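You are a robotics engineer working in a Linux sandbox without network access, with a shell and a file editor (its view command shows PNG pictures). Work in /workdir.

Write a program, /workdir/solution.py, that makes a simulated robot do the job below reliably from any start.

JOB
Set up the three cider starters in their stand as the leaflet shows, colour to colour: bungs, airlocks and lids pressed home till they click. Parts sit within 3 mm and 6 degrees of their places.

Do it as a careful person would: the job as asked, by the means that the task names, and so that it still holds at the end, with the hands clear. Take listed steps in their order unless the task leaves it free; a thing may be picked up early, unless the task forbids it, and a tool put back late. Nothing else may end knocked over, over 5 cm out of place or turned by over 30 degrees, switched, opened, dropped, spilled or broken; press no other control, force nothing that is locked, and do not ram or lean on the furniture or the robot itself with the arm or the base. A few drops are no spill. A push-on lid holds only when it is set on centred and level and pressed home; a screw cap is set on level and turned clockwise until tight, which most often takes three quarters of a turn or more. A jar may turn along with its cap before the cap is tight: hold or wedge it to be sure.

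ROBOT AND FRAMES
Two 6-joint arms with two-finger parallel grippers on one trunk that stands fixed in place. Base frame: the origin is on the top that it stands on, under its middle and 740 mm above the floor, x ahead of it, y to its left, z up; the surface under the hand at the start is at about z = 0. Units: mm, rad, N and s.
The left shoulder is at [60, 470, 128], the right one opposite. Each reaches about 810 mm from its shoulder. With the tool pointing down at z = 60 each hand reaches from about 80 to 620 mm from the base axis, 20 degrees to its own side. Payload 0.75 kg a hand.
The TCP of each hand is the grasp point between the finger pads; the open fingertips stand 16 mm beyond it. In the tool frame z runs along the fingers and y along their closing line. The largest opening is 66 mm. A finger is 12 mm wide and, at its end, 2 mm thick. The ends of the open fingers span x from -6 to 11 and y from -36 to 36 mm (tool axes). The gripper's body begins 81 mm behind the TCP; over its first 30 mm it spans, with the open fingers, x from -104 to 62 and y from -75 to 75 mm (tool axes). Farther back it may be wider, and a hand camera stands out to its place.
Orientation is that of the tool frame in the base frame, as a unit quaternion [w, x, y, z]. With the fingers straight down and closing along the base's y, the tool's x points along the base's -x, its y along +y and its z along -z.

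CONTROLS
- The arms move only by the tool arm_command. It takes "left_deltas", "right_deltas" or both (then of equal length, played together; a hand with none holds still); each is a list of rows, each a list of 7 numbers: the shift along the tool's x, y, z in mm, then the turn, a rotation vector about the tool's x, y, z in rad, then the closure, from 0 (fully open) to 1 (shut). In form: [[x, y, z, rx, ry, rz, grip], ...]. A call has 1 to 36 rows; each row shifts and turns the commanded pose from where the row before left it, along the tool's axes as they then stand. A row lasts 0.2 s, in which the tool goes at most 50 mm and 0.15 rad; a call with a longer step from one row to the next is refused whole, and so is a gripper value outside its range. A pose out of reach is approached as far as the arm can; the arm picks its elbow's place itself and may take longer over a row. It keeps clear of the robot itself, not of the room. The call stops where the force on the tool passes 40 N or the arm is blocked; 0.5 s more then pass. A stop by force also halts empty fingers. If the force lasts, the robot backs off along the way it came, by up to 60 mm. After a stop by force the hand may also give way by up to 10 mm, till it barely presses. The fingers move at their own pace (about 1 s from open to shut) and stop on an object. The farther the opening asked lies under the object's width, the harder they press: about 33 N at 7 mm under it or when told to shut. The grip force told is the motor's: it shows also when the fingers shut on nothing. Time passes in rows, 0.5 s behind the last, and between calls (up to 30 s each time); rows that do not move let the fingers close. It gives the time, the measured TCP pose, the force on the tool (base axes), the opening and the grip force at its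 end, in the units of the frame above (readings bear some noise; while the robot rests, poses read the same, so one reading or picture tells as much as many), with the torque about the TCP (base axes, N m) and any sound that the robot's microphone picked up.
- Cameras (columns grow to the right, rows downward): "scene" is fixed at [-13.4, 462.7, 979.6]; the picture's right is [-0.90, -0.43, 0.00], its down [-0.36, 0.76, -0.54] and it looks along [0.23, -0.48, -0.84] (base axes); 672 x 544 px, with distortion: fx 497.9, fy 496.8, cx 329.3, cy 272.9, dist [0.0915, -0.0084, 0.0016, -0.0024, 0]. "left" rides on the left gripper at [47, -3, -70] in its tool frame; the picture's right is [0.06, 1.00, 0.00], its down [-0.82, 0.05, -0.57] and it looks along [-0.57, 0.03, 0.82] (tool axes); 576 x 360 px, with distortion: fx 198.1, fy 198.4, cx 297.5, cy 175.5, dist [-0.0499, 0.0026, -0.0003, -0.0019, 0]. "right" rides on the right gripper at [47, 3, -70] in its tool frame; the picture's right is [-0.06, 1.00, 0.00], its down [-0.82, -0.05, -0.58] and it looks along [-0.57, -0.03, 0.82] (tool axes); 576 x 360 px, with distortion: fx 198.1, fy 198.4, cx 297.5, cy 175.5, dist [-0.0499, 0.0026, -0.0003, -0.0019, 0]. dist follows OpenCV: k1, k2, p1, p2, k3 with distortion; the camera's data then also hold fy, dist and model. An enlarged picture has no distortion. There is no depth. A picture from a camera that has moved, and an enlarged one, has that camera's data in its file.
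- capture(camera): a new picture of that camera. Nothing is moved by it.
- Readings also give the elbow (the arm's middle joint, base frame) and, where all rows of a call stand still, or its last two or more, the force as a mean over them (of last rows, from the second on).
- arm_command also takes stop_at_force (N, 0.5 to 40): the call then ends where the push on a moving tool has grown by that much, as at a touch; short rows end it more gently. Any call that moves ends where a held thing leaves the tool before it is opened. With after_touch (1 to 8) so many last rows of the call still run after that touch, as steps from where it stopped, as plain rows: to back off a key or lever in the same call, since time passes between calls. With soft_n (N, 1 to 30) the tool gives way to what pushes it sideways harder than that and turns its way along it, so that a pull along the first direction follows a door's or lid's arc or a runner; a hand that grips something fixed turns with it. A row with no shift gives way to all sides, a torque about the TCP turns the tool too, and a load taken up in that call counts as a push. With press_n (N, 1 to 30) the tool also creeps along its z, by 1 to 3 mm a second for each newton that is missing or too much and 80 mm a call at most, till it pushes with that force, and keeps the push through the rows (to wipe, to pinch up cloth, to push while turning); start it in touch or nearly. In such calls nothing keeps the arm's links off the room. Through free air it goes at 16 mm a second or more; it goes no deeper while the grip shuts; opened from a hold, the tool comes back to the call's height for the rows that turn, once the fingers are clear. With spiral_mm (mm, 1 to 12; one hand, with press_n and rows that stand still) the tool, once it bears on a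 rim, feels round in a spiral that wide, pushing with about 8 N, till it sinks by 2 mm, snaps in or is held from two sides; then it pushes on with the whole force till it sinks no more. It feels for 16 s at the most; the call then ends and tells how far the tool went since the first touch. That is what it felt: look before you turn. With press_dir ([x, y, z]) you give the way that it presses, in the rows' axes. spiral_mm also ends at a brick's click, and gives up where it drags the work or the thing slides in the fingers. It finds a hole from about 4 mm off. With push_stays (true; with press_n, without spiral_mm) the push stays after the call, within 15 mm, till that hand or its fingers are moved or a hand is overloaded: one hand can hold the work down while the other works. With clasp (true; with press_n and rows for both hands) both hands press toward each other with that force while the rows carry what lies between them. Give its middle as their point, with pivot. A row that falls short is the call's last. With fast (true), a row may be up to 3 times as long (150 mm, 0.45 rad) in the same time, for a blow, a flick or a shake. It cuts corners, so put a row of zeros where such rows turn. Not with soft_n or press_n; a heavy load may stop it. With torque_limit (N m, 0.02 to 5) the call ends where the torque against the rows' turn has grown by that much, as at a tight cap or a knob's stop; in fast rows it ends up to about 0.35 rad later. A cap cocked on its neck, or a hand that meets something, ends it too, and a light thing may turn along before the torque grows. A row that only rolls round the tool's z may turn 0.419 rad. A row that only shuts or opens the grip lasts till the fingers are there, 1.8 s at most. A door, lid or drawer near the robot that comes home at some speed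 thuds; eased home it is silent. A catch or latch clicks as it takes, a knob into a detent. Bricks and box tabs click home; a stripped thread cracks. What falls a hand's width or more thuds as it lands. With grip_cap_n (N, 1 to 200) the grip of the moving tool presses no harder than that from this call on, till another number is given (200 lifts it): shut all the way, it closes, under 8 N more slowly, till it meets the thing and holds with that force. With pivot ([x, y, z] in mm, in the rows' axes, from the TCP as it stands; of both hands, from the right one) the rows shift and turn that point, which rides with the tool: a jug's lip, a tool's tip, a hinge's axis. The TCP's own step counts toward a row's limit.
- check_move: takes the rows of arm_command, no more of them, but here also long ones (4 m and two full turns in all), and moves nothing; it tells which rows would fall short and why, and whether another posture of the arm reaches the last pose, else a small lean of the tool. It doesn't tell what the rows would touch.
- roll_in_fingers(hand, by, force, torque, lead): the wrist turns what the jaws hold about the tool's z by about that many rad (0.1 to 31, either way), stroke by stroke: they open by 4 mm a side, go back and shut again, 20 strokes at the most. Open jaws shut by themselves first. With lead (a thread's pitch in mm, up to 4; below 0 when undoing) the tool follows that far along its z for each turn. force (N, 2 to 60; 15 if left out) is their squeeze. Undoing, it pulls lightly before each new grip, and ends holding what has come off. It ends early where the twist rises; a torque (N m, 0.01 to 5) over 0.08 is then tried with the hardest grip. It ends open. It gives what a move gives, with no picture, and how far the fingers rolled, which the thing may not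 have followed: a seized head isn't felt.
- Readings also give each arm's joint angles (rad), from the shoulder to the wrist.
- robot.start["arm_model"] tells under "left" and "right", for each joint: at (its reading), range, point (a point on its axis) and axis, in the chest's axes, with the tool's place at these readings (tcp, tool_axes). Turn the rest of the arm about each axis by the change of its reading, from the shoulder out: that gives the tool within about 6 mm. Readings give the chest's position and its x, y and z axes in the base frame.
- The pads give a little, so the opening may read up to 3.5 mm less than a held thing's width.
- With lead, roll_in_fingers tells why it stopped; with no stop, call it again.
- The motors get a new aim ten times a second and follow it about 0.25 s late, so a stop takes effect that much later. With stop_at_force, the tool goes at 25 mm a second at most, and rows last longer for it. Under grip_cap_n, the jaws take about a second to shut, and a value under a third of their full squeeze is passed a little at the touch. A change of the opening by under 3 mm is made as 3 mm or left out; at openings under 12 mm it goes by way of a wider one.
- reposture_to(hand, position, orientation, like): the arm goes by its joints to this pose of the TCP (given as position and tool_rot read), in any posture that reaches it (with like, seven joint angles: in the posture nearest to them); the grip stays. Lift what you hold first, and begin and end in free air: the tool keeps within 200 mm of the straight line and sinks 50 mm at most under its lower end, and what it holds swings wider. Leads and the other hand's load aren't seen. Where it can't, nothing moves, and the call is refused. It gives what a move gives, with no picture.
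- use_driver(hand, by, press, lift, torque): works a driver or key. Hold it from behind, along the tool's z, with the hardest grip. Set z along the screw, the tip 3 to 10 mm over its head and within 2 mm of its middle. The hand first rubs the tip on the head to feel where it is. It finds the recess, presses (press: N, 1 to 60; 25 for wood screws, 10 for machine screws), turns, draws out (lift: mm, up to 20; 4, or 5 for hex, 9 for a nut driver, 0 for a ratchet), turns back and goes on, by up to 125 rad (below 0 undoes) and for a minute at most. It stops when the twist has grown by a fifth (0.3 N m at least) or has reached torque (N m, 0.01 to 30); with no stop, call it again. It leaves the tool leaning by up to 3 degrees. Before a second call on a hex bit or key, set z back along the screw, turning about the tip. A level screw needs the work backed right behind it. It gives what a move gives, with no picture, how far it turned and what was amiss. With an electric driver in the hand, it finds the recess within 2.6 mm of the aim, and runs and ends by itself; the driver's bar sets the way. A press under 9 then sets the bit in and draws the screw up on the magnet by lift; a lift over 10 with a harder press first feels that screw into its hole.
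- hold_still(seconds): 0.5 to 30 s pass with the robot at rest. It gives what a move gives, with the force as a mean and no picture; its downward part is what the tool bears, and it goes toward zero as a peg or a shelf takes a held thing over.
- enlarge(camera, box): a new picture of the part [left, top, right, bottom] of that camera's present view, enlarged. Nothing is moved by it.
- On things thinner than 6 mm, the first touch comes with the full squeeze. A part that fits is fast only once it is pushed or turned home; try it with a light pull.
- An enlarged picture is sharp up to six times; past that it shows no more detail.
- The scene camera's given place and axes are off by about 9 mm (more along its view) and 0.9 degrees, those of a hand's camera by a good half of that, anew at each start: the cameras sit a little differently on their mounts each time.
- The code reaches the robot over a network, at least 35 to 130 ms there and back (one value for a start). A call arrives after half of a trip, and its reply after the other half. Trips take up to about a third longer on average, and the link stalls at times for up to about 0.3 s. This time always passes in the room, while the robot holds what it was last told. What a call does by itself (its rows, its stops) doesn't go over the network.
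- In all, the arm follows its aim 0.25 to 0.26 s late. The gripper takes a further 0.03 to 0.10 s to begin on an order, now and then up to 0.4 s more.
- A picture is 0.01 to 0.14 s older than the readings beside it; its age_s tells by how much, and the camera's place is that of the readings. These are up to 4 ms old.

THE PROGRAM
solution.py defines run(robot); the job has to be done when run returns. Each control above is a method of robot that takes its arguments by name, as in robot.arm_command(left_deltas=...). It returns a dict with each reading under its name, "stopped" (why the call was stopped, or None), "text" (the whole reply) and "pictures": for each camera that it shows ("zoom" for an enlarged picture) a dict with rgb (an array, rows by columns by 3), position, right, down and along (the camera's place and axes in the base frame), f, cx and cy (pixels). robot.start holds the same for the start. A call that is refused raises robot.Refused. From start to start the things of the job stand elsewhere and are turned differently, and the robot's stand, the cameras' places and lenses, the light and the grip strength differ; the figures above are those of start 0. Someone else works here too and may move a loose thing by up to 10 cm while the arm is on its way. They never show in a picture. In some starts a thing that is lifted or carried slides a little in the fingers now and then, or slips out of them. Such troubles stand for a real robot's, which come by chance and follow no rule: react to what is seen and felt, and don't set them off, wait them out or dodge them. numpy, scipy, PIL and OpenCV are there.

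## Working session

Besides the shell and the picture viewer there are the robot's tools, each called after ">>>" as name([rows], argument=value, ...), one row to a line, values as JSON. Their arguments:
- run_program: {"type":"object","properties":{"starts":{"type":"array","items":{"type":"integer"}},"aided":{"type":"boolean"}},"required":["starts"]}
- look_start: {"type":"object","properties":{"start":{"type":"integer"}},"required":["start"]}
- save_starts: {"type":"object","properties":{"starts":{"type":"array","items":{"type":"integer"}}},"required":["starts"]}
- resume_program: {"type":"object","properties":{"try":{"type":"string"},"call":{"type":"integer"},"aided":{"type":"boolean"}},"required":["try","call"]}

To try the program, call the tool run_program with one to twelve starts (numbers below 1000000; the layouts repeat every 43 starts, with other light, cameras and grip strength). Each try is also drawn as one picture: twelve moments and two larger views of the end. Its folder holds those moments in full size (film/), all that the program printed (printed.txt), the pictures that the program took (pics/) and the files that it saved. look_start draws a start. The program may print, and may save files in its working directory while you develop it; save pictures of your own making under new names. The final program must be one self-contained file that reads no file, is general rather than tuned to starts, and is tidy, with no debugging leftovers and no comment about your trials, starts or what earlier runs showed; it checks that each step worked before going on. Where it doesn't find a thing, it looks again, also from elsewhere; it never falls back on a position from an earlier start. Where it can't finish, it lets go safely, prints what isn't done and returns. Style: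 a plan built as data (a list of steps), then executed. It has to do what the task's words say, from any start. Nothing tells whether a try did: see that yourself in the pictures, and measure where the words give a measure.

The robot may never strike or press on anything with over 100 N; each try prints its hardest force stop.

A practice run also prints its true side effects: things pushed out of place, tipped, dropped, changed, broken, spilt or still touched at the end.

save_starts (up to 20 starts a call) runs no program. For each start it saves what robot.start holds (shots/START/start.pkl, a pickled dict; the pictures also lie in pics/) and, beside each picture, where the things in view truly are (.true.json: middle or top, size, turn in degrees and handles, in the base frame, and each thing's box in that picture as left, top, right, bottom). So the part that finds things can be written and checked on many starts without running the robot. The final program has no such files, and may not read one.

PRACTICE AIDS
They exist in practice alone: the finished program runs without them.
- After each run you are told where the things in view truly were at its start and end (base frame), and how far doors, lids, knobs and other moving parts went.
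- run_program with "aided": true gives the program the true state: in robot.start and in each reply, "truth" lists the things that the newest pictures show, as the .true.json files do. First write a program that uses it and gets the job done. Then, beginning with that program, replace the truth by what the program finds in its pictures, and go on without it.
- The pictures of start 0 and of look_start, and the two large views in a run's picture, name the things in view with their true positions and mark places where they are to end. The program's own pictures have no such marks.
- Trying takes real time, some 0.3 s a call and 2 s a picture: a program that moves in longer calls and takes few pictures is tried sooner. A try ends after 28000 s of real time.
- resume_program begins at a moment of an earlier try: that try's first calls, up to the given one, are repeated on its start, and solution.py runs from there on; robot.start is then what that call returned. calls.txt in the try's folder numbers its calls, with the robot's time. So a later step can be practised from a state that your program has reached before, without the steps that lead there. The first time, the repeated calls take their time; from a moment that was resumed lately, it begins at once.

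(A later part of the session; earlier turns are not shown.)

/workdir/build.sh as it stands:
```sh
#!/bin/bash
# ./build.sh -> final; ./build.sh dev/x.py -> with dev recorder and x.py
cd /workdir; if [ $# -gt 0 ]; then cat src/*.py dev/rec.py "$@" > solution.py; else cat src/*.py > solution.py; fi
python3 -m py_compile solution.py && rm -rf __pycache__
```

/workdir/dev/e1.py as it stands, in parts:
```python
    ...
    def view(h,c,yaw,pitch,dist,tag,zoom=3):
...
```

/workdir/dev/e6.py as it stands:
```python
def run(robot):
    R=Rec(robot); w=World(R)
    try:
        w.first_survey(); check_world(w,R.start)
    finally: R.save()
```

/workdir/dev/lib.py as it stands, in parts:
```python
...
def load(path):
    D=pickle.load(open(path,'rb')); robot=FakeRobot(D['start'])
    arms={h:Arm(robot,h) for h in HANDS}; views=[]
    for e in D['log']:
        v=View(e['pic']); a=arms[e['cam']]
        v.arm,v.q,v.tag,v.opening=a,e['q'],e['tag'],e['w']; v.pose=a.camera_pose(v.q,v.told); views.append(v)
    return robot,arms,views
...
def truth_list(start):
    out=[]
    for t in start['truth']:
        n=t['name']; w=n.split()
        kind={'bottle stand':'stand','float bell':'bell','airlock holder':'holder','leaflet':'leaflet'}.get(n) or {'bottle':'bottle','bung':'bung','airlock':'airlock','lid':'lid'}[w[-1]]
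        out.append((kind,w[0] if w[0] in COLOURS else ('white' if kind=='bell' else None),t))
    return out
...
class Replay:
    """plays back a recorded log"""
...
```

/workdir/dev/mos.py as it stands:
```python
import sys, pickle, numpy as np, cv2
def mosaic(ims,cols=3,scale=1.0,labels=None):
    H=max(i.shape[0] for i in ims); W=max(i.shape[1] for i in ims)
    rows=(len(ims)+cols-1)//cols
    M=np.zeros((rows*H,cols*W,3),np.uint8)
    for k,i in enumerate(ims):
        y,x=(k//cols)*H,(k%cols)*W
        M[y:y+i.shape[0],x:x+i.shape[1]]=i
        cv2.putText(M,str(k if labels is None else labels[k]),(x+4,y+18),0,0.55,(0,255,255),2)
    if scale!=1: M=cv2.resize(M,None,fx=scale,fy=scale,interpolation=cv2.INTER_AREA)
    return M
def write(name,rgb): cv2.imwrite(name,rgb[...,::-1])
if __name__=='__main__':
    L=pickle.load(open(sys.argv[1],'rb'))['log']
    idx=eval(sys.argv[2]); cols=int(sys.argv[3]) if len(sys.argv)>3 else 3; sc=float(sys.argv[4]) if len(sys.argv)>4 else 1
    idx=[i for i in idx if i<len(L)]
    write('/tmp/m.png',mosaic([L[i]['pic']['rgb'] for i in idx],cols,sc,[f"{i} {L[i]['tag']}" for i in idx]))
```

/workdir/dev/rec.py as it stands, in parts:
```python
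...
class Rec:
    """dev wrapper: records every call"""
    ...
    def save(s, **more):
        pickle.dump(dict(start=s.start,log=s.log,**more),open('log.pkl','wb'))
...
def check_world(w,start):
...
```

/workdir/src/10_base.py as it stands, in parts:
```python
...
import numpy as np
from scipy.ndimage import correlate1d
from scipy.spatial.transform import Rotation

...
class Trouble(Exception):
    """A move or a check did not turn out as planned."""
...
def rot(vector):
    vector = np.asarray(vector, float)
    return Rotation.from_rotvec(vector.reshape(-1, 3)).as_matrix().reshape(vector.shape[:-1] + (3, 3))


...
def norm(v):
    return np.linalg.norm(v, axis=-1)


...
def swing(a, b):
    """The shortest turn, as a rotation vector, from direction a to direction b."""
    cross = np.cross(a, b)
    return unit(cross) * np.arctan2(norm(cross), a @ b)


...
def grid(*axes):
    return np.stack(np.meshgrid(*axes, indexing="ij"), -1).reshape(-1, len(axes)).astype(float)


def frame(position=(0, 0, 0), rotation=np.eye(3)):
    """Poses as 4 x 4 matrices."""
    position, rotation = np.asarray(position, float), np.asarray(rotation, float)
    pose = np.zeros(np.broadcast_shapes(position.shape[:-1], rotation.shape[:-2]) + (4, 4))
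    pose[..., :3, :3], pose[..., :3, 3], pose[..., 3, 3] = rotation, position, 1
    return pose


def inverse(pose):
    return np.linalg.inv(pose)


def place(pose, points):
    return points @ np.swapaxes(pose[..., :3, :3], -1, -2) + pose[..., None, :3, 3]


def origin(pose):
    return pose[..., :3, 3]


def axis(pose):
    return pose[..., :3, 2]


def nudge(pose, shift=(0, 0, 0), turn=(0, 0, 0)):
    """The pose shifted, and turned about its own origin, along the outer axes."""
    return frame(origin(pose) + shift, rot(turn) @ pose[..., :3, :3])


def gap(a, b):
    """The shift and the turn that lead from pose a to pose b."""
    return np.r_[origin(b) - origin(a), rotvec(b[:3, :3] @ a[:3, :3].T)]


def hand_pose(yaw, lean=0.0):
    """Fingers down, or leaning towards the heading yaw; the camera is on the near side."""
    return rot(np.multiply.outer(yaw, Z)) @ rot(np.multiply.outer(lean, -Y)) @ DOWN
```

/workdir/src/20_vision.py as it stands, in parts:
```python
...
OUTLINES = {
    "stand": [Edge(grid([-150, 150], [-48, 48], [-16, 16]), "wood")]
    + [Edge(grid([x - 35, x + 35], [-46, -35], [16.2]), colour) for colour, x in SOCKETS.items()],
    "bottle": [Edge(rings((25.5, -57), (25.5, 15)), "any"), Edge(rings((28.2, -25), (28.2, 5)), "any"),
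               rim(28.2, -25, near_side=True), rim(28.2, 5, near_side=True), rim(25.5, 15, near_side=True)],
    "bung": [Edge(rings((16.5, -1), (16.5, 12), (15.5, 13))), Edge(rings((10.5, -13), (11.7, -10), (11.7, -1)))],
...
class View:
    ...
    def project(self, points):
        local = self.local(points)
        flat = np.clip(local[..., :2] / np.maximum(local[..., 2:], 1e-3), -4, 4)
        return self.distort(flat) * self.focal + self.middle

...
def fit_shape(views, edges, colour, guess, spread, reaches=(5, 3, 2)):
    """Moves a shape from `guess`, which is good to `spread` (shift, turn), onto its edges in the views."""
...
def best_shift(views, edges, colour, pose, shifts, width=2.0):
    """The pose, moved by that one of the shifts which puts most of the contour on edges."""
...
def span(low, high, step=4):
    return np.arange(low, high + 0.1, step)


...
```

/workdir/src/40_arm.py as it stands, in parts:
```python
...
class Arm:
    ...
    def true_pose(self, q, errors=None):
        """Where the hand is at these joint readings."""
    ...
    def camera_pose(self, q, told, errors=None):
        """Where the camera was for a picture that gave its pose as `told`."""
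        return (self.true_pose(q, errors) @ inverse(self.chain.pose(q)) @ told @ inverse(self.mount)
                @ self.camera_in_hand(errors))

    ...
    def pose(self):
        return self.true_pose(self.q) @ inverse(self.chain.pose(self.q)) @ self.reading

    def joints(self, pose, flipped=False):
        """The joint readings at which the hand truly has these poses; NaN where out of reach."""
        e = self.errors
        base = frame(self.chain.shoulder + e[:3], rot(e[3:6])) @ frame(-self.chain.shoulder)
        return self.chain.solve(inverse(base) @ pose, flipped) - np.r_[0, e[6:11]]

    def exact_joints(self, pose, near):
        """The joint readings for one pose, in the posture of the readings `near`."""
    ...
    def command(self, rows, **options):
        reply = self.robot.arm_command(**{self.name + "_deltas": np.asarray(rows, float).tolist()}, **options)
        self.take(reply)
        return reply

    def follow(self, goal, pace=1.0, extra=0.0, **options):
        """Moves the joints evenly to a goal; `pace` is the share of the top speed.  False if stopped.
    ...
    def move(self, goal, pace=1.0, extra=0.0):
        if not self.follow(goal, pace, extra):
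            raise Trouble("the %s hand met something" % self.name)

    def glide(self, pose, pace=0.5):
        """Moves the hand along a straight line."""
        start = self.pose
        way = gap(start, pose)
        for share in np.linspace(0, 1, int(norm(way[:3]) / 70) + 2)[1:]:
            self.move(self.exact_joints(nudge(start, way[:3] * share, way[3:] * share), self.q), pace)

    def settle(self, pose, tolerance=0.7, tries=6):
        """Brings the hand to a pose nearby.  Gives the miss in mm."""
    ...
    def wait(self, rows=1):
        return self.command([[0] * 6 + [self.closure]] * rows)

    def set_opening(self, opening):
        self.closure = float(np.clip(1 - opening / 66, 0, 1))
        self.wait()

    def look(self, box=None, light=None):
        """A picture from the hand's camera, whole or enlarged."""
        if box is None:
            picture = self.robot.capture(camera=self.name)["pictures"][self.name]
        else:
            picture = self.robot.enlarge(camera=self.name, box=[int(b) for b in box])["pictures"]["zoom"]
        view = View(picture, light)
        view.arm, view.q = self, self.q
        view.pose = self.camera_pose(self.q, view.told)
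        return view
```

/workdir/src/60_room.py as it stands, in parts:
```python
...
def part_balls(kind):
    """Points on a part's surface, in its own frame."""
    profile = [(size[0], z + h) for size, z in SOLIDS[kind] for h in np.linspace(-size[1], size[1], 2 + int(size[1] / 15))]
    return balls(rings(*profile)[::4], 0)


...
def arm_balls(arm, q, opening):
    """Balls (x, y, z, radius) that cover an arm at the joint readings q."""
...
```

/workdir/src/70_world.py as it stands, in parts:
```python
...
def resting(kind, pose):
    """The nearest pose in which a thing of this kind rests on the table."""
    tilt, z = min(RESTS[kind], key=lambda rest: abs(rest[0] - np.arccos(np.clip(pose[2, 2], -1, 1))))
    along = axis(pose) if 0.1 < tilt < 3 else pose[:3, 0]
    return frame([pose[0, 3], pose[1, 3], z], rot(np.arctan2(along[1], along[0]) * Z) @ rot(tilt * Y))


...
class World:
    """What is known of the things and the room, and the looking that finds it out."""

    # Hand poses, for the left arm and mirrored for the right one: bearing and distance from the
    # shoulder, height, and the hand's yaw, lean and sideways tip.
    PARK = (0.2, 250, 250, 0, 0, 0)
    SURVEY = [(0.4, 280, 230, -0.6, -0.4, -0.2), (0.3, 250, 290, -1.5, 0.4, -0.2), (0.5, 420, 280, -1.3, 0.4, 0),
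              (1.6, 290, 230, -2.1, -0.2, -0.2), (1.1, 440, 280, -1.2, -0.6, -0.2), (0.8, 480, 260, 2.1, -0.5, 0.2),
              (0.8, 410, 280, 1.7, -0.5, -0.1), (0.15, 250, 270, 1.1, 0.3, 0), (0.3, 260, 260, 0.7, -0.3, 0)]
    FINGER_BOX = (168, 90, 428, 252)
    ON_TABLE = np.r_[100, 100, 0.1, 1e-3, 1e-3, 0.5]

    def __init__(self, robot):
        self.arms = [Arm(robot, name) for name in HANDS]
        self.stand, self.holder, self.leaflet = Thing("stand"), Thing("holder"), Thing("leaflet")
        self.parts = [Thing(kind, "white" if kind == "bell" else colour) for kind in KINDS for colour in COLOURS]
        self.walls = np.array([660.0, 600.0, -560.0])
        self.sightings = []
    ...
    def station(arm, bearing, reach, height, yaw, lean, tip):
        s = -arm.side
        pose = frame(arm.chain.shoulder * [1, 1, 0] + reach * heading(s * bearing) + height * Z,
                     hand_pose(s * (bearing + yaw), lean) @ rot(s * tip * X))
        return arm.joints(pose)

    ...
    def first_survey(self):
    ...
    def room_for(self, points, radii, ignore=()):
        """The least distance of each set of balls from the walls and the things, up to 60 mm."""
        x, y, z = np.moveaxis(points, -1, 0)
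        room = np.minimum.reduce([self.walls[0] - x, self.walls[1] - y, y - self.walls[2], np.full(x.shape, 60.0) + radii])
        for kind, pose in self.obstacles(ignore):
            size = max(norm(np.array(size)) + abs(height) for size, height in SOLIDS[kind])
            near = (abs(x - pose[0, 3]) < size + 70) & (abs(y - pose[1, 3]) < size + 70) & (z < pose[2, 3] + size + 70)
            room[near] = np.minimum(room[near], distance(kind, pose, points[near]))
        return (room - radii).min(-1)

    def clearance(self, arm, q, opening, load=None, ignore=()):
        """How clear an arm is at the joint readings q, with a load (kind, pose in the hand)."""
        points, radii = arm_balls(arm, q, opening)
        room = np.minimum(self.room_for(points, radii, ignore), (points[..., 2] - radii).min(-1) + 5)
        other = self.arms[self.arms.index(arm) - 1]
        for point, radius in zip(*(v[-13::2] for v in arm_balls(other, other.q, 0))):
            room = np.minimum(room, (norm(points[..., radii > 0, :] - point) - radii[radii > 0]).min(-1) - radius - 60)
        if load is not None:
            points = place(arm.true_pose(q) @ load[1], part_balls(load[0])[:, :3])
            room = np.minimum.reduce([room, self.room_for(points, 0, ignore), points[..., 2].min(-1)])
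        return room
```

View /tmp/m.png

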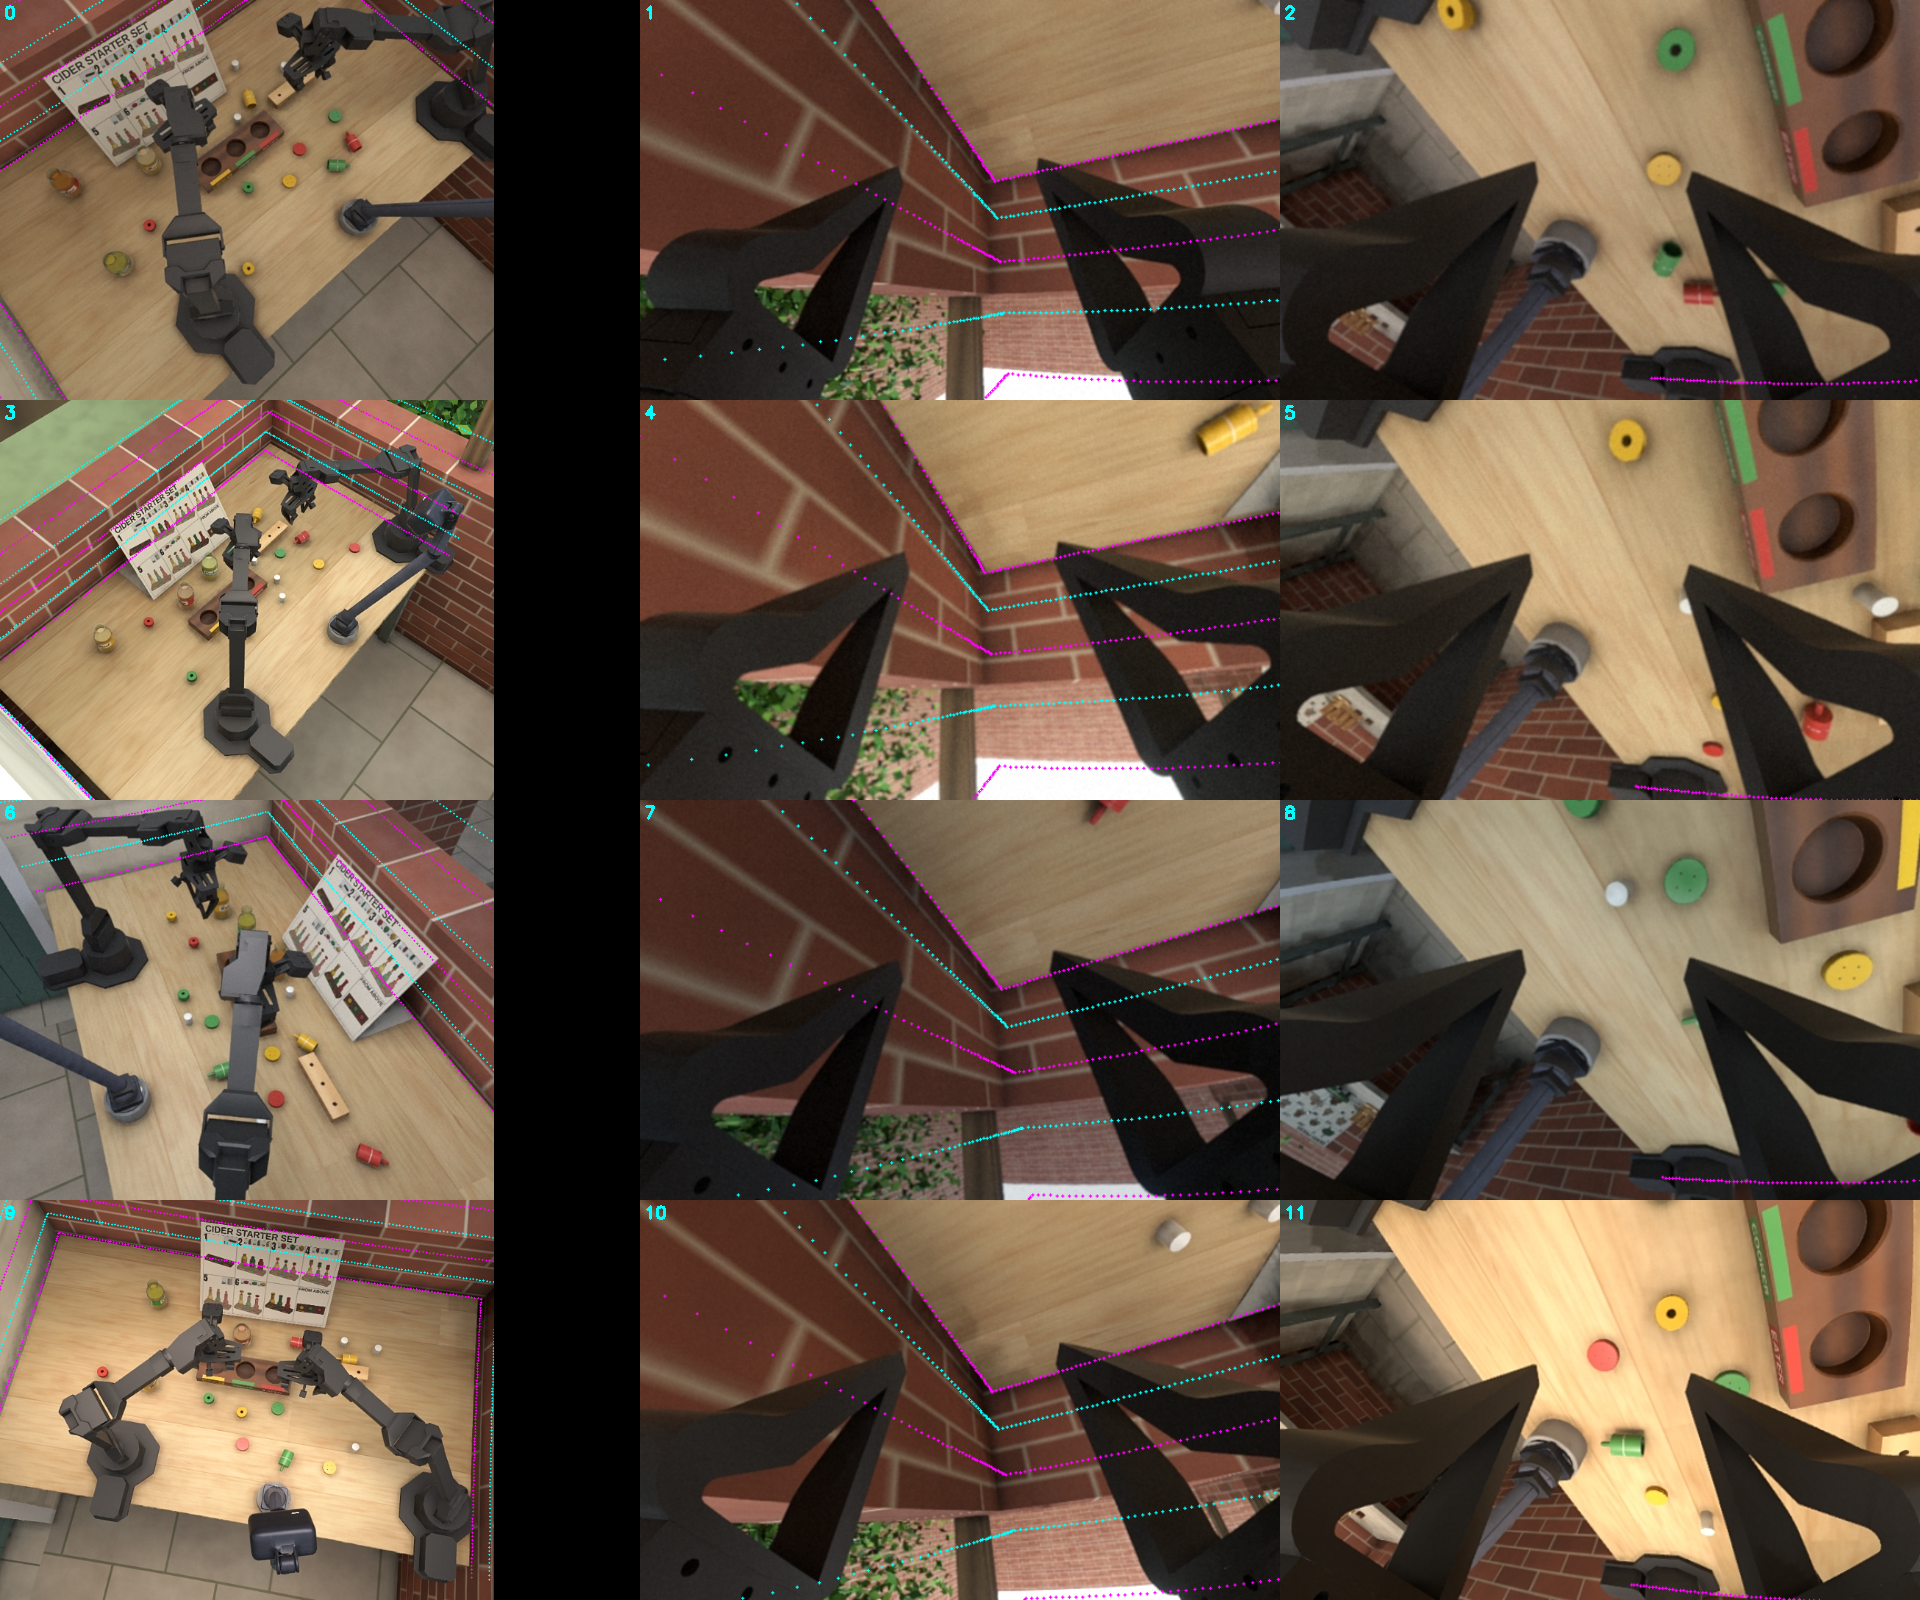

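```bash
cd /workdir && python3 - <<'EOF'
s=open('/workdir/src/70_world.py').read()
s=s.replace('''        room = np.minimum.reduce([self.walls[0] - x, self.walls[1] - y, y - self.walls[2], np.full(x.shape, 60.0) + radii])
''','''        low_walls = np.maximum(np.minimum(self.walls[0] - x, y - self.walls[2]), z - self.WALL_HEIGHT)
        room = np.minimum(np.minimum(low_walls, self.walls[1] - y) + 10, 60.0 + radii)
''').replace("    FINGER_BOX =","    WALL_HEIGHT = 290\n    FINGER_BOX =")
open('/workdir/src/70_world.py','w').write(s)
EOF
./build.sh dev/e6.py
```

```text
(no output)
```

>>> run_program(starts=[3,6], aided=true)

```text
start 3: the program ran to its end; ended at 86 s after 64 calls; force stops 0; side effects: none; picture: runs/012_start3/film.png
truly, at the start (base frame, mm): bottle stand middle [383.0, 128.0, 16.0], turned -90.0 degrees; yellow starter bottle middle [512.0, 353.0, 61.0], turned -78.0 degrees; float bell middle [463.0, 57.0, 17.0], turned 143.0 degrees; green starter bottle middle [321.0, 586.0, 61.0], turned 124.0 degrees; float bell middle [615.0, -60.0, 17.0], turned -23.0 degrees; red starter bottle middle [599.0, 568.0, 61.0], turned -122.0 degrees; float bell middle [510.0, -177.0, 17.0], turned 35.0 degrees; yellow bung middle [89.0, 332.0, 13.0], turned -25.0 degrees; yellow airlock middle [500.0, -19.0, 17.0], turned 156.0 degrees; yellow airlock lid middle [209.0, 69.0, 6.0], turned 110.0 degrees; green bung middle [270.0, 179.0, 13.0], turned 88.0 degrees; green airlock middle [149.0, -77.0, 17.0], turned 48.0 degrees; green airlock lid middle [278.0, -189.0, 6.0], turned 108.0 degrees; red bung middle [363.0, 466.0, 13.0], turned 134.0 degrees; red airlock middle [183.0, -163.0, 17.0], turned 166.0 degrees; red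 airlock lid middle [267.0, -26.0, 6.0], turned 102.0 degrees
truly, at the end (base frame, mm): bottle stand middle [383.0, 128.0, 16.0], turned -90.0 degrees; yellow starter bottle middle [512.0, 353.0, 61.0], turned -78.0 degrees; float bell middle [463.0, 57.0, 17.0], turned 143.0 degrees; green starter bottle middle [321.0, 586.0, 61.0], turned 124.0 degrees; float bell middle [615.0, -60.0, 17.0], turned -23.0 degrees; red starter bottle middle [599.0, 568.0, 61.0], turned -122.0 degrees; float bell middle [510.0, -177.0, 17.0], turned 35.0 degrees; yellow bung middle [89.0, 332.0, 13.0], turned -25.0 degrees; yellow airlock middle [500.0, -19.0, 17.0], turned 156.0 degrees; yellow airlock lid middle [209.0, 69.0, 6.0], turned 110.0 degrees; green bung middle [270.0, 179.0, 13.0], turned 88.0 degrees; green airlock middle [149.0, -77.0, 17.0], turned 48.0 degrees; green airlock lid middle [278.0, -189.0, 6.0], turned 108.0 degrees; red bung middle [363.0, 466.0, 13.0], turned 134.0 degrees; red airlock middle [183.0, -163.0, 17.0], turned 166.0 degrees; red airlock lid middle [267.0, -26.0, 6.0], turned 102.0 degrees
gauge [-2.5  0.4] 0.13 err [1.6 2.2 3.8 0.4 0.6 1.3 1.5 1.2 1.2 1.8 1.7 0.6 1.  0.5 0.9 0.5]  [] walls [ 784.  876. -572.] holder [ 440. -152.] leaflet [580. 224.]

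start 6: the program ran to its end; ended at 87 s after 64 calls; force stops 0; side effects: none; picture: runs/012_start6/film.png
truly, at the start (base frame, mm): bottle stand middle [329.0, 21.0, 16.0], turned 177.0 degrees; yellow starter bottle middle [382.0, 321.0, 61.0], turned 145.0 degrees; float bell middle [492.0, -284.0, 17.0], turned -53.0 degrees; green starter bottle middle [95.0, 321.0, 61.0], turned -167.0 degrees; float bell middle [206.0, -206.0, 17.0], turned 150.0 degrees; red starter bottle middle [292.0, 432.0, 61.0], turned -15.0 degrees; float bell middle [181.0, -252.0, 17.0], turned -84.0 degrees; yellow bung middle [418.0, 470.0, 13.0], turned 113.0 degrees; yellow airlock middle [314.0, -192.0, 17.0], turned -110.0 degrees; yellow airlock lid middle [33.0, -182.0, 6.0], turned -73.0 degrees; green bung middle [187.0, 305.0, 13.0], turned 34.0 degrees; green airlock middle [393.0, -113.0, 17.0], turned -84.0 degrees; green airlock lid middle [475.0, -109.0, 6.0], turned -77.0 degrees; red bung middle [181.0, -82.0, 13.0], turned 133.0 degrees; red airlock middle [314.0, -495.0, 17.0], turned 59.0 degrees; red airlock lid middle [264.0, -285.0, 6.0], turned -36.0 degrees
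truly, at the end (base frame, mm): bottle stand middle [329.0, 21.0, 16.0], turned 177.0 degrees; yellow starter bottle middle [382.0, 321.0, 61.0], turned 145.0 degrees; float bell middle [492.0, -284.0, 17.0], turned -53.0 degrees; green starter bottle middle [95.0, 321.0, 61.0], turned -167.0 degrees; float bell middle [206.0, -206.0, 17.0], turned 150.0 degrees; red starter bottle middle [292.0, 432.0, 61.0], turned -15.0 degrees; float bell middle [181.0, -252.0, 17.0], turned -84.0 degrees; yellow bung middle [418.0, 470.0, 13.0], turned 113.0 degrees; yellow airlock middle [314.0, -192.0, 17.0], turned -110.0 degrees; yellow airlock lid middle [33.0, -182.0, 6.0], turned -73.0 degrees; green bung middle [187.0, 305.0, 13.0], turned 34.0 degrees; green airlock middle [393.0, -113.0, 17.0], turned -84.0 degrees; green airlock lid middle [475.0, -109.0, 6.0], turned -77.0 degrees; red bung middle [181.0, -82.0, 13.0], turned 133.0 degrees; red airlock middle [314.0, -495.0, 17.0], turned 59.0 degrees; red airlock lid middle [264.0, -285.0, 6.0], turned -36.0 degrees
gauge [-7.1  0.2] 0.48 err [1.1 1.8 0.4 1.4 1.  0.6 0.7 0.7 1.1 0.7 0.6 0.5 0.2 0.6 0.6 0.5]  [] walls [ 744.  720. -728.] holder [ 392. -304.] leaflet [544. -44.]
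```

```bash
cd /workdir && cat > src/80_plan.py <<'EOF'


# ---------------------------------------------------------------- planning

@dataclass
class Grip:
    """How a kind of part is held.  Heights are along the part's axis, from its middle."""
    width: float
    height: float
    depth: float       # how far beyond the TCP the pads meet the part
    lowest: float      # the fingertips stay above this height
    hover: float       # how far above its place the part is looked at and carried
    leans: tuple       # degrees between the fingers and the part's axis, the best one first

    def poses(self):
        """The hand's poses in the part's frame, by lean and spin."""
        turn = hand_pose(SPINS, np.radians(self.leans)[:, None])
        poses = frame(self.height * Z - turn @ [2, 0, self.depth], turn)
        tips = place(poses, np.array([[-2.3, 0, 16], [7.7, 0, 16]]))[..., 2].min(-1)
        return nudge(poses, np.maximum(self.lowest - tips, 0)[..., None] * Z)


SPINS = np.radians(span(0, 345, 15))
GRIPS = {
    "bottle": Grip(34, 57, 3, 40, 55, (0, 12, -12, 25, -25, 40, 55)),
    "bung": Grip(33, 8, 9, 1, 50, (0, 12, -12, 25, -25, 38, 50)),
    "airlock": Grip(34, 12, 5, -13, 55, (55, 65, 78, 90, -60, -75, -90, 0, 15, -15, 30)),
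    "bell": Grip(22, 13, 11, 7, 55, (0, 12, -12, 25, -25, 38, 50)),
    "lid": Grip(41, 1, 11, -3.3, 45, (0, 12, -12, 25, -25, 38, 50)),
}
FINGER_GAP = 8


def postures(world, arm, thing, pose, hands=None):
    """For each way to hold a thing at a pose: the cost, and the joint readings there and above it."""
    grip = GRIPS[thing.kind]
    hands = (pose @ (grip.poses() if hands is None else hands))[..., None, :, :]
    q, above = (arm.joints(np.repeat(nudge(hands, z * Z), 2, -3), np.array([False, True])) for z in (0, grip.hover))
    both = np.stack([q, above])
    room, wrist = arm.chain.room(both).min(0), np.nan_to_num(abs(both[..., 4]).min(0))
    good = (room > 0.07) & (wrist > 0.25) & (np.nan_to_num(abs(q - above)).max(-1) < 0.7) & (abs(hands[..., 2, 1]) < 0.12)
    before, thing.pose = thing.pose, pose
    path = np.linspace(q[good], above[good], 4)
    clear = world.clearance(arm, path, grip.width + 2 * FINGER_GAP, alone=True).min(0) if good.any() else 0
    thing.pose = before
    cost = np.full(room.shape, np.inf)
    cost[good] = (np.where(clear > 2.5, (np.maximum(8 - clear, 0) / 3) ** 2, np.inf) + (np.maximum(0.35 - room[good], 0) / 0.2) ** 2
                  + (np.maximum(0.7 - wrist[good], 0) / 0.4) ** 2 + abs(q[good]) @ [0, 0, 0, 0.3, 0, 0.1] + 0.3 * (q[good][:, 4] < 0))
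    return cost, q, above


def route(world, arm, goal, load=None, ignore=()):
    """Joint waypoints to a goal that keep clear of everything, and keep a bottle upright."""
    rng = np.random.default_rng(0)
    ends = np.array([arm.q, goal])
    lifted = [arm.joints(nudge(arm.true_pose(q), z * Z), q[4] < 0) for q in ends for z in (30, 70, 120, 180)]
    mixed = [np.linspace(*ends, 20)[rng.integers(20)] + rng.normal(size=6) * [0.25, 0.3, 0.3, 0.1, 0.3, 0.3] for _ in range(120)]
    nodes = np.vstack([ends, lifted, world.station(arm, *world.PARK), mixed])

    def clearance(q):
        room = world.clearance(arm, q, arm.opening, load, ignore)
        if load is not None and load[0] == "bottle":
            room = np.where((arm.true_pose(q) @ load[1])[..., 2, 2] > np.cos(0.3), room, -1)
        return room

    nodes = nodes[(arm.chain.room(nodes) > 0.05) | (np.arange(len(nodes)) < 2)]
    room = clearance(nodes)
    nodes, room = (v[(room > 15) | (np.arange(len(room)) < 2)] for v in (nodes, room))
    lengths = norm((nodes[:, None] - nodes) * [2, 2, 2, 0.7, 1, 0.4]) + 0.3
    checked = set()
    for _ in range(400):
        _, previous = dijkstra(lengths, indices=0, return_predecessors=True)
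        if previous[1] < 0:
            break
        way = [1]
        while way[0]:
            way.insert(0, previous[way[0]])
        for a, b in zip(way, way[1:]):
            if (a, b) not in checked:
                path = np.linspace(nodes[a], nodes[b], int(lengths[a, b] * 14) + 3)
                run = np.r_[0, np.cumsum(norm(np.diff(origin(arm.chain.pose(path)), axis=0)))]
                needed = np.minimum(np.minimum(room[a] + 0.1 * run, room[b] + 0.1 * (run[-1] - run)), 20) - 2
                if (clearance(path) < needed).any():
                    lengths[a, b] = lengths[b, a] = np.inf
                    break
                checked.add((a, b))
        else:
            return nodes[way[1:]]
    raise Trouble("no clear way for the %s arm" % arm.name)
EOF
python3 - <<'EOF'
s=open('/workdir/src/70_world.py').read()
s=s.replace('''load=None, ignore=()):
        """How clear''','''load=None, ignore=(), alone=False):
        """How clear''')
s=s.replace('''        for point, radius in zip(*(v[-13::2] for v in arm_balls(other, other.q, 0))):
''','''        for point, radius in () if alone else zip(*(v[-13::2] for v in arm_balls(other, other.q, 0))):
''')
open('/workdir/src/70_world.py','w').write(s)
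s=open('/workdir/src/10_base.py').read()
s=s.replace("from scipy.ndimage import correlate1d\n","from scipy.sparse.csgraph import dijkstra\n")
open('/workdir/src/10_base.py','w').write(s)
s=open('/workdir/src/40_arm.py').read()
s=s.replace('''        view.pose = self.camera_pose(self.q, view.told)
        return view
''','''        view.pose = self.camera_pose(self.q, view.told)
        return view

    def zoom(self, wide, points):
        """An enlarged picture of the part of a wide view that holds the given points."""
        pixels = wide.project(points)
        half = np.clip((np.ptp(pixels, axis=0) / 2 / wide.size).max() + 0.03, 0.11, 0.5) * wide.size
        middle = np.clip((pixels.min(0) + pixels.max(0)) / 2, half, wide.size - half)
        return self.look(np.r_[middle - half, middle + half], wide.light)
''')
open('/workdir/src/40_arm.py','w').write(s)
EOF
cat > dev/x.py <<'EOF'
# experiment helpers
def part(w,k,c): return [t for t in w.parts if (t.kind,t.colour)==(k,c)][0]
def choose(w,t,target,arms=None,leans=None):
    best=(np.inf,)
    for a in arms or w.arms:
        c1,q1,u1=postures(w,a,t,t.pose); c2,q2,u2=postures(w,a,t,target)
        for i,l in enumerate(GRIPS[t.kind].leans):
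            if leans and l not in leans: continue
            c=c1[i].min()+c2[i].min()+.3*i
            if c<best[0]:
                j=np.unravel_index(c1[i].argmin(),c1[i].shape); k=np.unravel_index(c2[i].argmin(),c2[i].shape)
                best=(c,a,i,j[0],u1[i][j],u2[i][k])
    print('choice',t,best[0],best[1].name,GRIPS[t.kind].leans[best[2]],best[4],best[5]); return best[1:]
def go(w,a,q,load=None,ignore=()):
    for p in route(w,a,q,load,ignore): a.move(p,.6 if load else 1)
def snap(R,a,tag,pts=None):
    R.tag=tag; v=a.look(); R.log[-1]['pose']=v.pose; R.log[-1]['hand']=a.pose; R.log[-1]['cam']=a.name; z=None
    if pts is not None: z=a.zoom(v,pts); R.log[-1]['pose']=z.pose; R.log[-1]['hand']=a.pose; R.log[-1]['cam']=a.name
    return v,z
def true_of(R,t):
    for e in R.log[::-1]:
        for k,c,x in truth_list(e['reply']):
            if (k,c)==(t.kind,t.colour) and (k!='bell' or t.pose is None or norm(np.array(x['centre'][:2])-origin(t.pose)[:2])<30): return x['centre'],x['tilt']
def box(kind,pose): return place(pose,part_balls(kind)[:,:3])
def say(a,r,what): print('  %-10s t%.0f'%(what,r['t']),origin(a.pose).round(1),'F',r[a.name+'_force'],'w',a.opening,'stop',r['stopped'],'|',' '.join(l for l in r['text'].split('\n') if not l.startswith(('left','right','t:','chest'))))
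def pick(R,w,t,a,i,j,up):
    g=GRIPS[t.kind]; a.set_opening(g.width+2*FINGER_GAP); go(w,a,up); a.wait()
    v,z=snap(R,a,'hover '+str(t),box(t.kind,t.pose))
    E=OUTLINES[t.kind]; p=best_shift([v],E,t.colour,t.pose,grid(span(-6,6,1),span(-6,6,1),[0]))
    f=fit_shape([z],E,t.colour,p,[3,3,.5,.005,.005,.1],(8,5,3,2)); print('  seen',t,gap(t.pose,f.pose),'sup %.2f'%f.support,true_of(R,t)); t.pose=resting(t.kind,f.pose)
    H=t.pose@g.poses()[i,j]
    a.glide(nudge(H,25*Z)); print('  miss1',gap(a.pose,nudge(H,25*Z))[:3]); print('  settle',a.settle(nudge(H,25*Z),1.0))
    a.glide(H); print('  miss2',gap(a.pose,H)[:3]); n=len(R.log); print('  settle',a.settle(H),len(R.log)-n)
    snap(R,a,'open '+str(t),box(t.kind,t.pose))
    a.set_opening(0); say(a,a.reply,'closed')
    G=inverse(a.pose)@t.pose
    snap(R,a,'closed '+str(t),box(t.kind,t.pose))
    a.glide(nudge(H,g.hover*Z)); say(a,a.reply,'lifted'); a.wait()
    v,z=snap(R,a,'lifted '+str(t),box(t.kind,a.pose@G))
    f=fit_shape([z],E,t.colour,a.pose@G,[2,2,2,.05,.05,.05],(8,5,3,2)); print('  in hand',gap(G,inverse(a.pose)@f.pose),'sup %.2f'%f.support,origin(f.pose),true_of(R,t))
    t.pose=None
    return G,inverse(a.pose)@f.pose
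def aim(a,G,target):
    """hand pose that puts the held thing on target with least turn"""
    now=a.pose@G
    return frame(origin(target),rot(swing(axis(now),axis(target)))@now[:3,:3])@inverse(G)
def down_rows(a,mm,n=1): return [list(a.pose[:3,:3].T@(-Z*mm))+[0,0,0,a.closure]]*n
def press(a,f,n=5,**k):
    r=a.command([[0]*6+[a.closure]]*n,press_n=f,press_dir=list(a.pose[:3,:3].T@-Z),**k); a.lag=np.zeros(6); say(a,r,'press %d'%f); return r
def release(R,w,t,a):
    a.set_opening(GRIPS[t.kind].width+2*FINGER_GAP); say(a,a.reply,'opened'); a.glide(nudge(a.pose,50*Z)); a.wait()
    snap(R,a,'after '+str(t),box(t.kind,t.pose)); print('  placed',origin(t.pose),true_of(R,t))
EOF
cat > dev/e7.py <<'EOF'
def run(robot):
    R=Rec(robot); w=World(R)
    try:
        w.first_survey(); check_world(w,R.start)
        t=part(w,'bottle','red'); seat=lambda:w.stand.pose@frame([95,4,16-22+61])
        a,i,j,u1,u2=choose(w,t,seat()); G,G2=pick(R,w,t,a,i,j,u1)
        go(w,a,a.exact_joints(nudge(a.true_pose(u2),10*Z),u2),('bottle',G)); a.wait()
        v,z=snap(R,a,'over socket',box('bottle',seat()))
        f=fit_shape([v],OUTLINES['stand'],None,w.stand.pose,[3,3,.5,.003,.003,.01]); print('stand',gap(w.stand.pose,f.pose),f.support)
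        H=aim(a,G,nudge(seat(),27*Z)); a.glide(H); print('settle',a.settle(H)); snap(R,a,'near socket',box('bottle',seat())); print(origin(a.pose@G),true_of(R,t))
        for k in range(5):
            a.follow(a.exact_joints(nudge(H,-(k+1)*7*Z),a.q),.3); say(a,a.reply,'down'); snap(R,a,'down'); print(origin(a.pose@G),true_of(R,t))
        t.pose=a.pose@G; release(R,w,t,a); bottle=t; t.pose=seat()
        t=part(w,'bung','red'); seat=lambda:bottle.pose@frame([0,0,62])
        a0=a; a,i,j,u1,u2=choose(w,t,seat())
        if a is not a0: go(w,a0,w.station(a0,*w.PARK))
        G,G2=pick(R,w,t,a,i,j,u1)
        go(w,a,u2,('bung',G2)); a.wait(); snap(R,a,'over bottle',box('bottle',bottle.pose))
        H=aim(a,G2,nudge(seat(),17*Z)); a.glide(H); print('settle',a.settle(H)); snap(R,a,'near bottle',box('bung',nudge(seat(),8*Z))); print(origin(a.pose@G2),true_of(R,t),true_of(R,bottle))
        for k in range(3):
            a.follow(a.exact_joints(nudge(H,-(k+1)*5*Z),a.q),.3); say(a,a.reply,'down'); snap(R,a,'down'); print(origin(a.pose@G2),true_of(R,t))
        for f in (5,12,20,30):
            press(a,f); snap(R,a,'press'); print(origin(a.pose@G2),true_of(R,t))
        t.pose=seat(); release(R,w,t,a)
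    finally: R.save()
EOF
cat > /tmp/t.py <<'EOF'
exec(open('/workdir/dev/lib.py').read()); exec(open('/workdir/dev/x.py').read())
R=Replay('runs/012_start6'); w=World(R); w.first_survey(); t0=time.time()
t=part(w,'bottle','red'); seat=lambda:w.stand.pose@frame([95,4,16-22+61])
a,i,j,u1,u2=choose(w,t,seat()); print(time.time()-t0); print(route(w,a,u1)); print(time.time()-t0)
G=inverse(GRIPS['bottle'].poses()[i,j]); a.q=u1; t.pose=None;  print(route(w,a,u2,('bottle',G))); print(time.time()-t0)
EOF
python3 /tmp/t.py; ./build.sh dev/x.py dev/e7.py
```

```text
choice red bottle 0.05858394196373404 left 0 [-0.19 -0.35  2.11  0.08  1.43 -0.11] [-1.2   0.47  1.04  0.08  1.68 -0.01]
0.21909308433532715
[[-0.19 -0.35  2.11  0.08  1.43 -0.11]]
0.24183964729309082
[[-0.83 -0.09  1.38  0.12  1.84 -0.39]
 [-1.2   0.47  1.04  0.08  1.68 -0.01]]
0.40288615226745605
```

>>> run_program(starts=[6], aided=true)

```text
start 6: the program ran to its end; ended at 183 s after 167 calls; force stops 0; side effects: none; picture: runs/013_start6/film.png
truly, at the start (base frame, mm): bottle stand middle [329.0, 21.0, 16.0], turned 177.0 degrees; yellow starter bottle middle [382.0, 321.0, 61.0], turned 145.0 degrees; float bell middle [492.0, -284.0, 17.0], turned -53.0 degrees; green starter bottle middle [95.0, 321.0, 61.0], turned -167.0 degrees; float bell middle [206.0, -206.0, 17.0], turned 150.0 degrees; red starter bottle middle [292.0, 432.0, 61.0], turned -15.0 degrees; float bell middle [181.0, -252.0, 17.0], turned -84.0 degrees; yellow bung middle [418.0, 470.0, 13.0], turned 113.0 degrees; yellow airlock middle [314.0, -192.0, 17.0], turned -110.0 degrees; yellow airlock lid middle [33.0, -182.0, 6.0], turned -73.0 degrees; green bung middle [187.0, 305.0, 13.0],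 turned 34.0 degrees; green airlock middle [393.0, -113.0, 17.0], turned -84.0 degrees; green airlock lid middle [475.0, -109.0, 6.0], turned -77.0 degrees; red bung middle [181.0, -82.0, 13.0], turned 133.0 degrees; red airlock middle [314.0, -495.0, 17.0], turned 59.0 degrees; red airlock lid middle [264.0, -285.0, 6.0], turned -36.0 degrees
truly, at the end (base frame, mm): bottle stand middle [329.0, 21.0, 16.0], turned 176.0 degrees; yellow starter bottle middle [382.0, 321.0, 61.0], turned 145.0 degrees; float bell middle [492.0, -284.0, 17.0], turned -53.0 degrees; green starter bottle middle [95.0, 321.0, 61.0], turned -167.0 degrees; red starter bottle middle [233.0, 24.0, 69.0], turned -80.0 degrees; yellow bung middle [418.0, 470.0, 13.0], turned 113.0 degrees; yellow airlock middle [314.0, -192.0, 17.0], turned -110.0 degrees; yellow airlock lid middle [33.0, -182.0, 6.0], turned -73.0 degrees; green bung middle [187.0, 305.0, 13.0], turned 34.0 degrees; green airlock middle [393.0, -113.0, 17.0], turned -84.0 degrees; green airlock lid middle [475.0, -109.0, 6.0], turned -77.0 degrees; red bung middle [233.0, 23.0, 132.0], turned 56.0 degrees; red airlock middle [314.0, -495.0, 17.0], turned 59.0 degrees; red airlock lid middle [264.0, -285.0, 6.0], turned -36.0 degrees; airlock holder middle [390.0, -300.0, 13.0], turned -90.0 degrees; leaflet middle [631.0, -38.0, 133.0], turned -89.0 degrees
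] ([234.0, 21.0, 102.0], 0)
  down       t130 [242.7  18.8 153.2] F [3.4, -9.8, 0.3] w 32.6 stop None | 
[242.13  21.35  91.83] ([234.0, 26.0, 93.0], 1)
  down       t130 [240.7  17.1 148. ] F [0.7, 3.7, -0.5] w 32.6 stop None | 
[240.15  19.21  86.61] ([232.0, 23.0, 88.0], 0)
  down       t131 [241.2  16.7 139.3] F [-1.1, 0.4, -0.9] w 32.6 stop None | 
[240.43  18.78  77.94] ([232.0, 23.0, 79.0], 0)
  down       t132 [241.9  18.2 131.2] F [-0.4, -1.9, 1.4] w 32.6 stop None | 
[241.3   20.66  69.84] ([233.0, 24.0, 71.0], 0)
  down       t133 [242.7  18.2 129. ] F [2.4, -5.3, 12.1] w 32.6 stop None | 
[242.14  20.31  67.7 ] ([234.0, 24.0, 69.0], 0)
  opened     t134 [241.6  18.  126.3] F [-0.7, 0.0, 3.2] w 49.7 stop None | 
  placed [242.14  20.31  67.7 ] ([234.0, 24.0, 69.0], 0)
choice red bung 0.07972888349371442 right 0 [ 1.27  0.26  1.72 -0.03  1.17 -0.56] [ 1.24  0.68  0.63 -0.03  1.84 -0.01]
  seen red bung [-1.11  1.87  0.81 -0.    0.   -0.  ] sup 1.00 ([181.0, -82.0, 13.0], 0)
  miss1 [-0.52 -0.44  0.47]
  settle 0.8257666736913666
  miss2 [-0.24  0.97  0.19]
  settle 2.0934735121923764 6
  closed     t155 [186.  -83.1  30.4] F [2.2, 10.1, -0.1] w 25.9 stop None | 
  lifted     t156 [187.2 -79.5  80.7] F [0.4, 0.6, -6.4] w 25.7 stop None | 
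  in hand [ 1.25  1.29 -1.97 -0.18  0.02 -0.13] sup 0.24 [186.99 -79.56  65.97] ([180.0, -79.0, 64.0], 1)
settle 0.6378289859980725
[240.61  19.73 149.73] ([232.0, 20.0, 148.0], 11) ([234.0, 24.0, 69.0], 0)
  down       t171 [240.1  21.4 161.9] F [0.2, 2.1, 4.5] w 30.7 stop None | 
[242.78  20.65 146.79] ([235.0, 22.0, 144.0], 11)
  down       t172 [239.8  21.5 158.8] F [5.7, 14.9, 10.4] w 30.7 stop None | 
[242.6   20.98 143.64] ([234.0, 22.0, 142.0], 11)
  down       t173 [236.9  21.5 154. ] F [2.4, 5.8, 4.0] w 30.7 stop None | 
[239.58  21.01 138.83] ([231.0, 22.0, 136.0], 11)
  press 5    t175 [236.7  22.9 151.3] F [5.1, 14.9, 17.6] w 30.7 stop None | 
[239.4   22.43 136.14] ([231.0, 23.0, 135.0], 11)
  press 12   t176 [236.4  22.8 150.9] F [4.4, 12.2, 16.2] w 30.7 stop None | 
[239.09  22.33 135.74] ([231.0, 23.0, 135.0], 11)
  press 20   t178 [236.6  23.  150.4] F [4.3, 12.3, 23.4] w 30.7 stop None | 
[239.36  22.87 135.22] ([231.0, 24.0, 134.0], 10)
  press 30   t180 [238.   23.1 149. ] F [3.6, 14.0, 33.7] w 30.7 stop None | 
[240.88  23.27 133.85] ([232.0, 24.0, 133.0], 8)
  opened     t181 [234.8  18.4 117.3] F [0.7, 1.4, 4.0] w 48.7 stop None | 
  placed [240.96  20.19 133.08] ([233.0, 23.0, 132.0], 0)
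```

```bash
cd /workdir && head -24 runs/013_start6/printed.txt; cat > dev/show.py <<'EOF'
import sys,pickle; sys.path.insert(0,'/workdir/dev')
from mos import *
L=pickle.load(open(sys.argv[1]+'/log.pkl','rb'))['log']
P=[(i,e) for i,e in enumerate(L) if e['name'] in('capture','enlarge') and eval(sys.argv[2],dict(i=i,tag=e['tag'],zoom=e['name']=='enlarge'))]
print([(i,e['tag']) for i,e in P])
write('/tmp/m.png',mosaic([list(e['reply']['pictures'].values())[0]['rgb'] for i,e in P],int(sys.argv[3]),float(sys.argv[4]),[f"{i} {e['tag']}" for i,e in P]))
EOF
python3 dev/show.py runs/013_start6 "tag and (zoom or tag in('over socket','near socket','over bottle'))" 4 0.8
```

```text
gauge [-7.1  0.2] 0.49 err [1.  1.8 0.5 1.3 0.9 0.6 0.5 0.5 0.9 0.7 0.7 0.5 0.3 0.6 0.7 0.4]  [] walls [ 744.  720. -728.] holder [ 392. -304.] leaflet [544. -44.]
choice red bottle 0.0584921748922784 left 0 [-0.19 -0.35  2.11  0.08  1.43 -0.11] [-1.2   0.47  1.04  0.07  1.68 -0.01]
  seen red bottle [ 0.3  -0.65  1.35  0.02 -0.01  0.01] sup 0.66 ([292.0, 432.0, 61.0], 0)
  miss1 [ 0.42 -0.19  0.32]
  settle 0.5552898354525388
  miss2 [-0.75  0.6  -0.55]
  settle 0.6715731341697535 2
  closed     t112 [305.8 428.5 122.3] F [0.0, -0.5, -2.1] w 32.6 stop None | 
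  lifted     t114 [304.2 430.  172.3] F [2.8, -1.7, -10.6] w 32.6 stop None | 
  in hand [ 1.13 -0.26 -2.14 -0.02 -0.02 -0.03] sup 0.68 [300.75 430.7  113.84] ([290.0, 434.0, 112.0], 1)
stand [-0.29 -1.04  0.2   0.    0.    0.  ] 0.7857142857142857
settle 3.231848048983717
[241.27  17.91 100.59] ([234.0, 21.0, 102.0], 0)
  down       t130 [242.7  18.8 153.2] F [3.4, -9.8, 0.3] w 32.6 stop None | 
[242.13  21.35  91.83] ([234.0, 26.0, 93.0], 1)
  down       t130 [240.7  17.1 148. ] F [0.7, 3.7, -0.5] w 32.6 stop None | 
[240.15  19.21  86.61] ([232.0, 23.0, 88.0], 0)
  down       t131 [241.2  16.7 139.3] F [-1.1, 0.4, -0.9] w 32.6 stop None | 
[240.43  18.78  77.94] ([232.0, 23.0, 79.0], 0)
  down       t132 [241.9  18.2 131.2] F [-0.4, -1.9, 1.4] w 32.6 stop None | 
[241.3   20.66  69.84] ([233.0, 24.0, 71.0], 0)
  down       t133 [242.7  18.2 129. ] F [2.4, -5.3, 12.1] w 32.6 stop None | 
[242.14  20.31  67.7 ] ([234.0, 24.0, 69.0], 0)
  opened     t134 [241.6  18.  126.3] F [-0.7, 0.0, 3.2] w 49.7 stop None | 
[(68, 'hover red bottle'), (74, 'open red bottle'), (77, 'closed red bottle'), (81, 'lifted red bottle'), (85, 'over socket'), (86, 'over socket'), (94, 'near socket'), (95, 'near socket'), (110, 'after red bottle'), (116, 'hover red bung'), (126, 'open red bung'), (129, 'closed red bung'), (133, 'lifted red bung'), (137, 'over bottle'), (138, 'over bottle'), (147, 'near bottle'), (166, 'after red bung')]
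```

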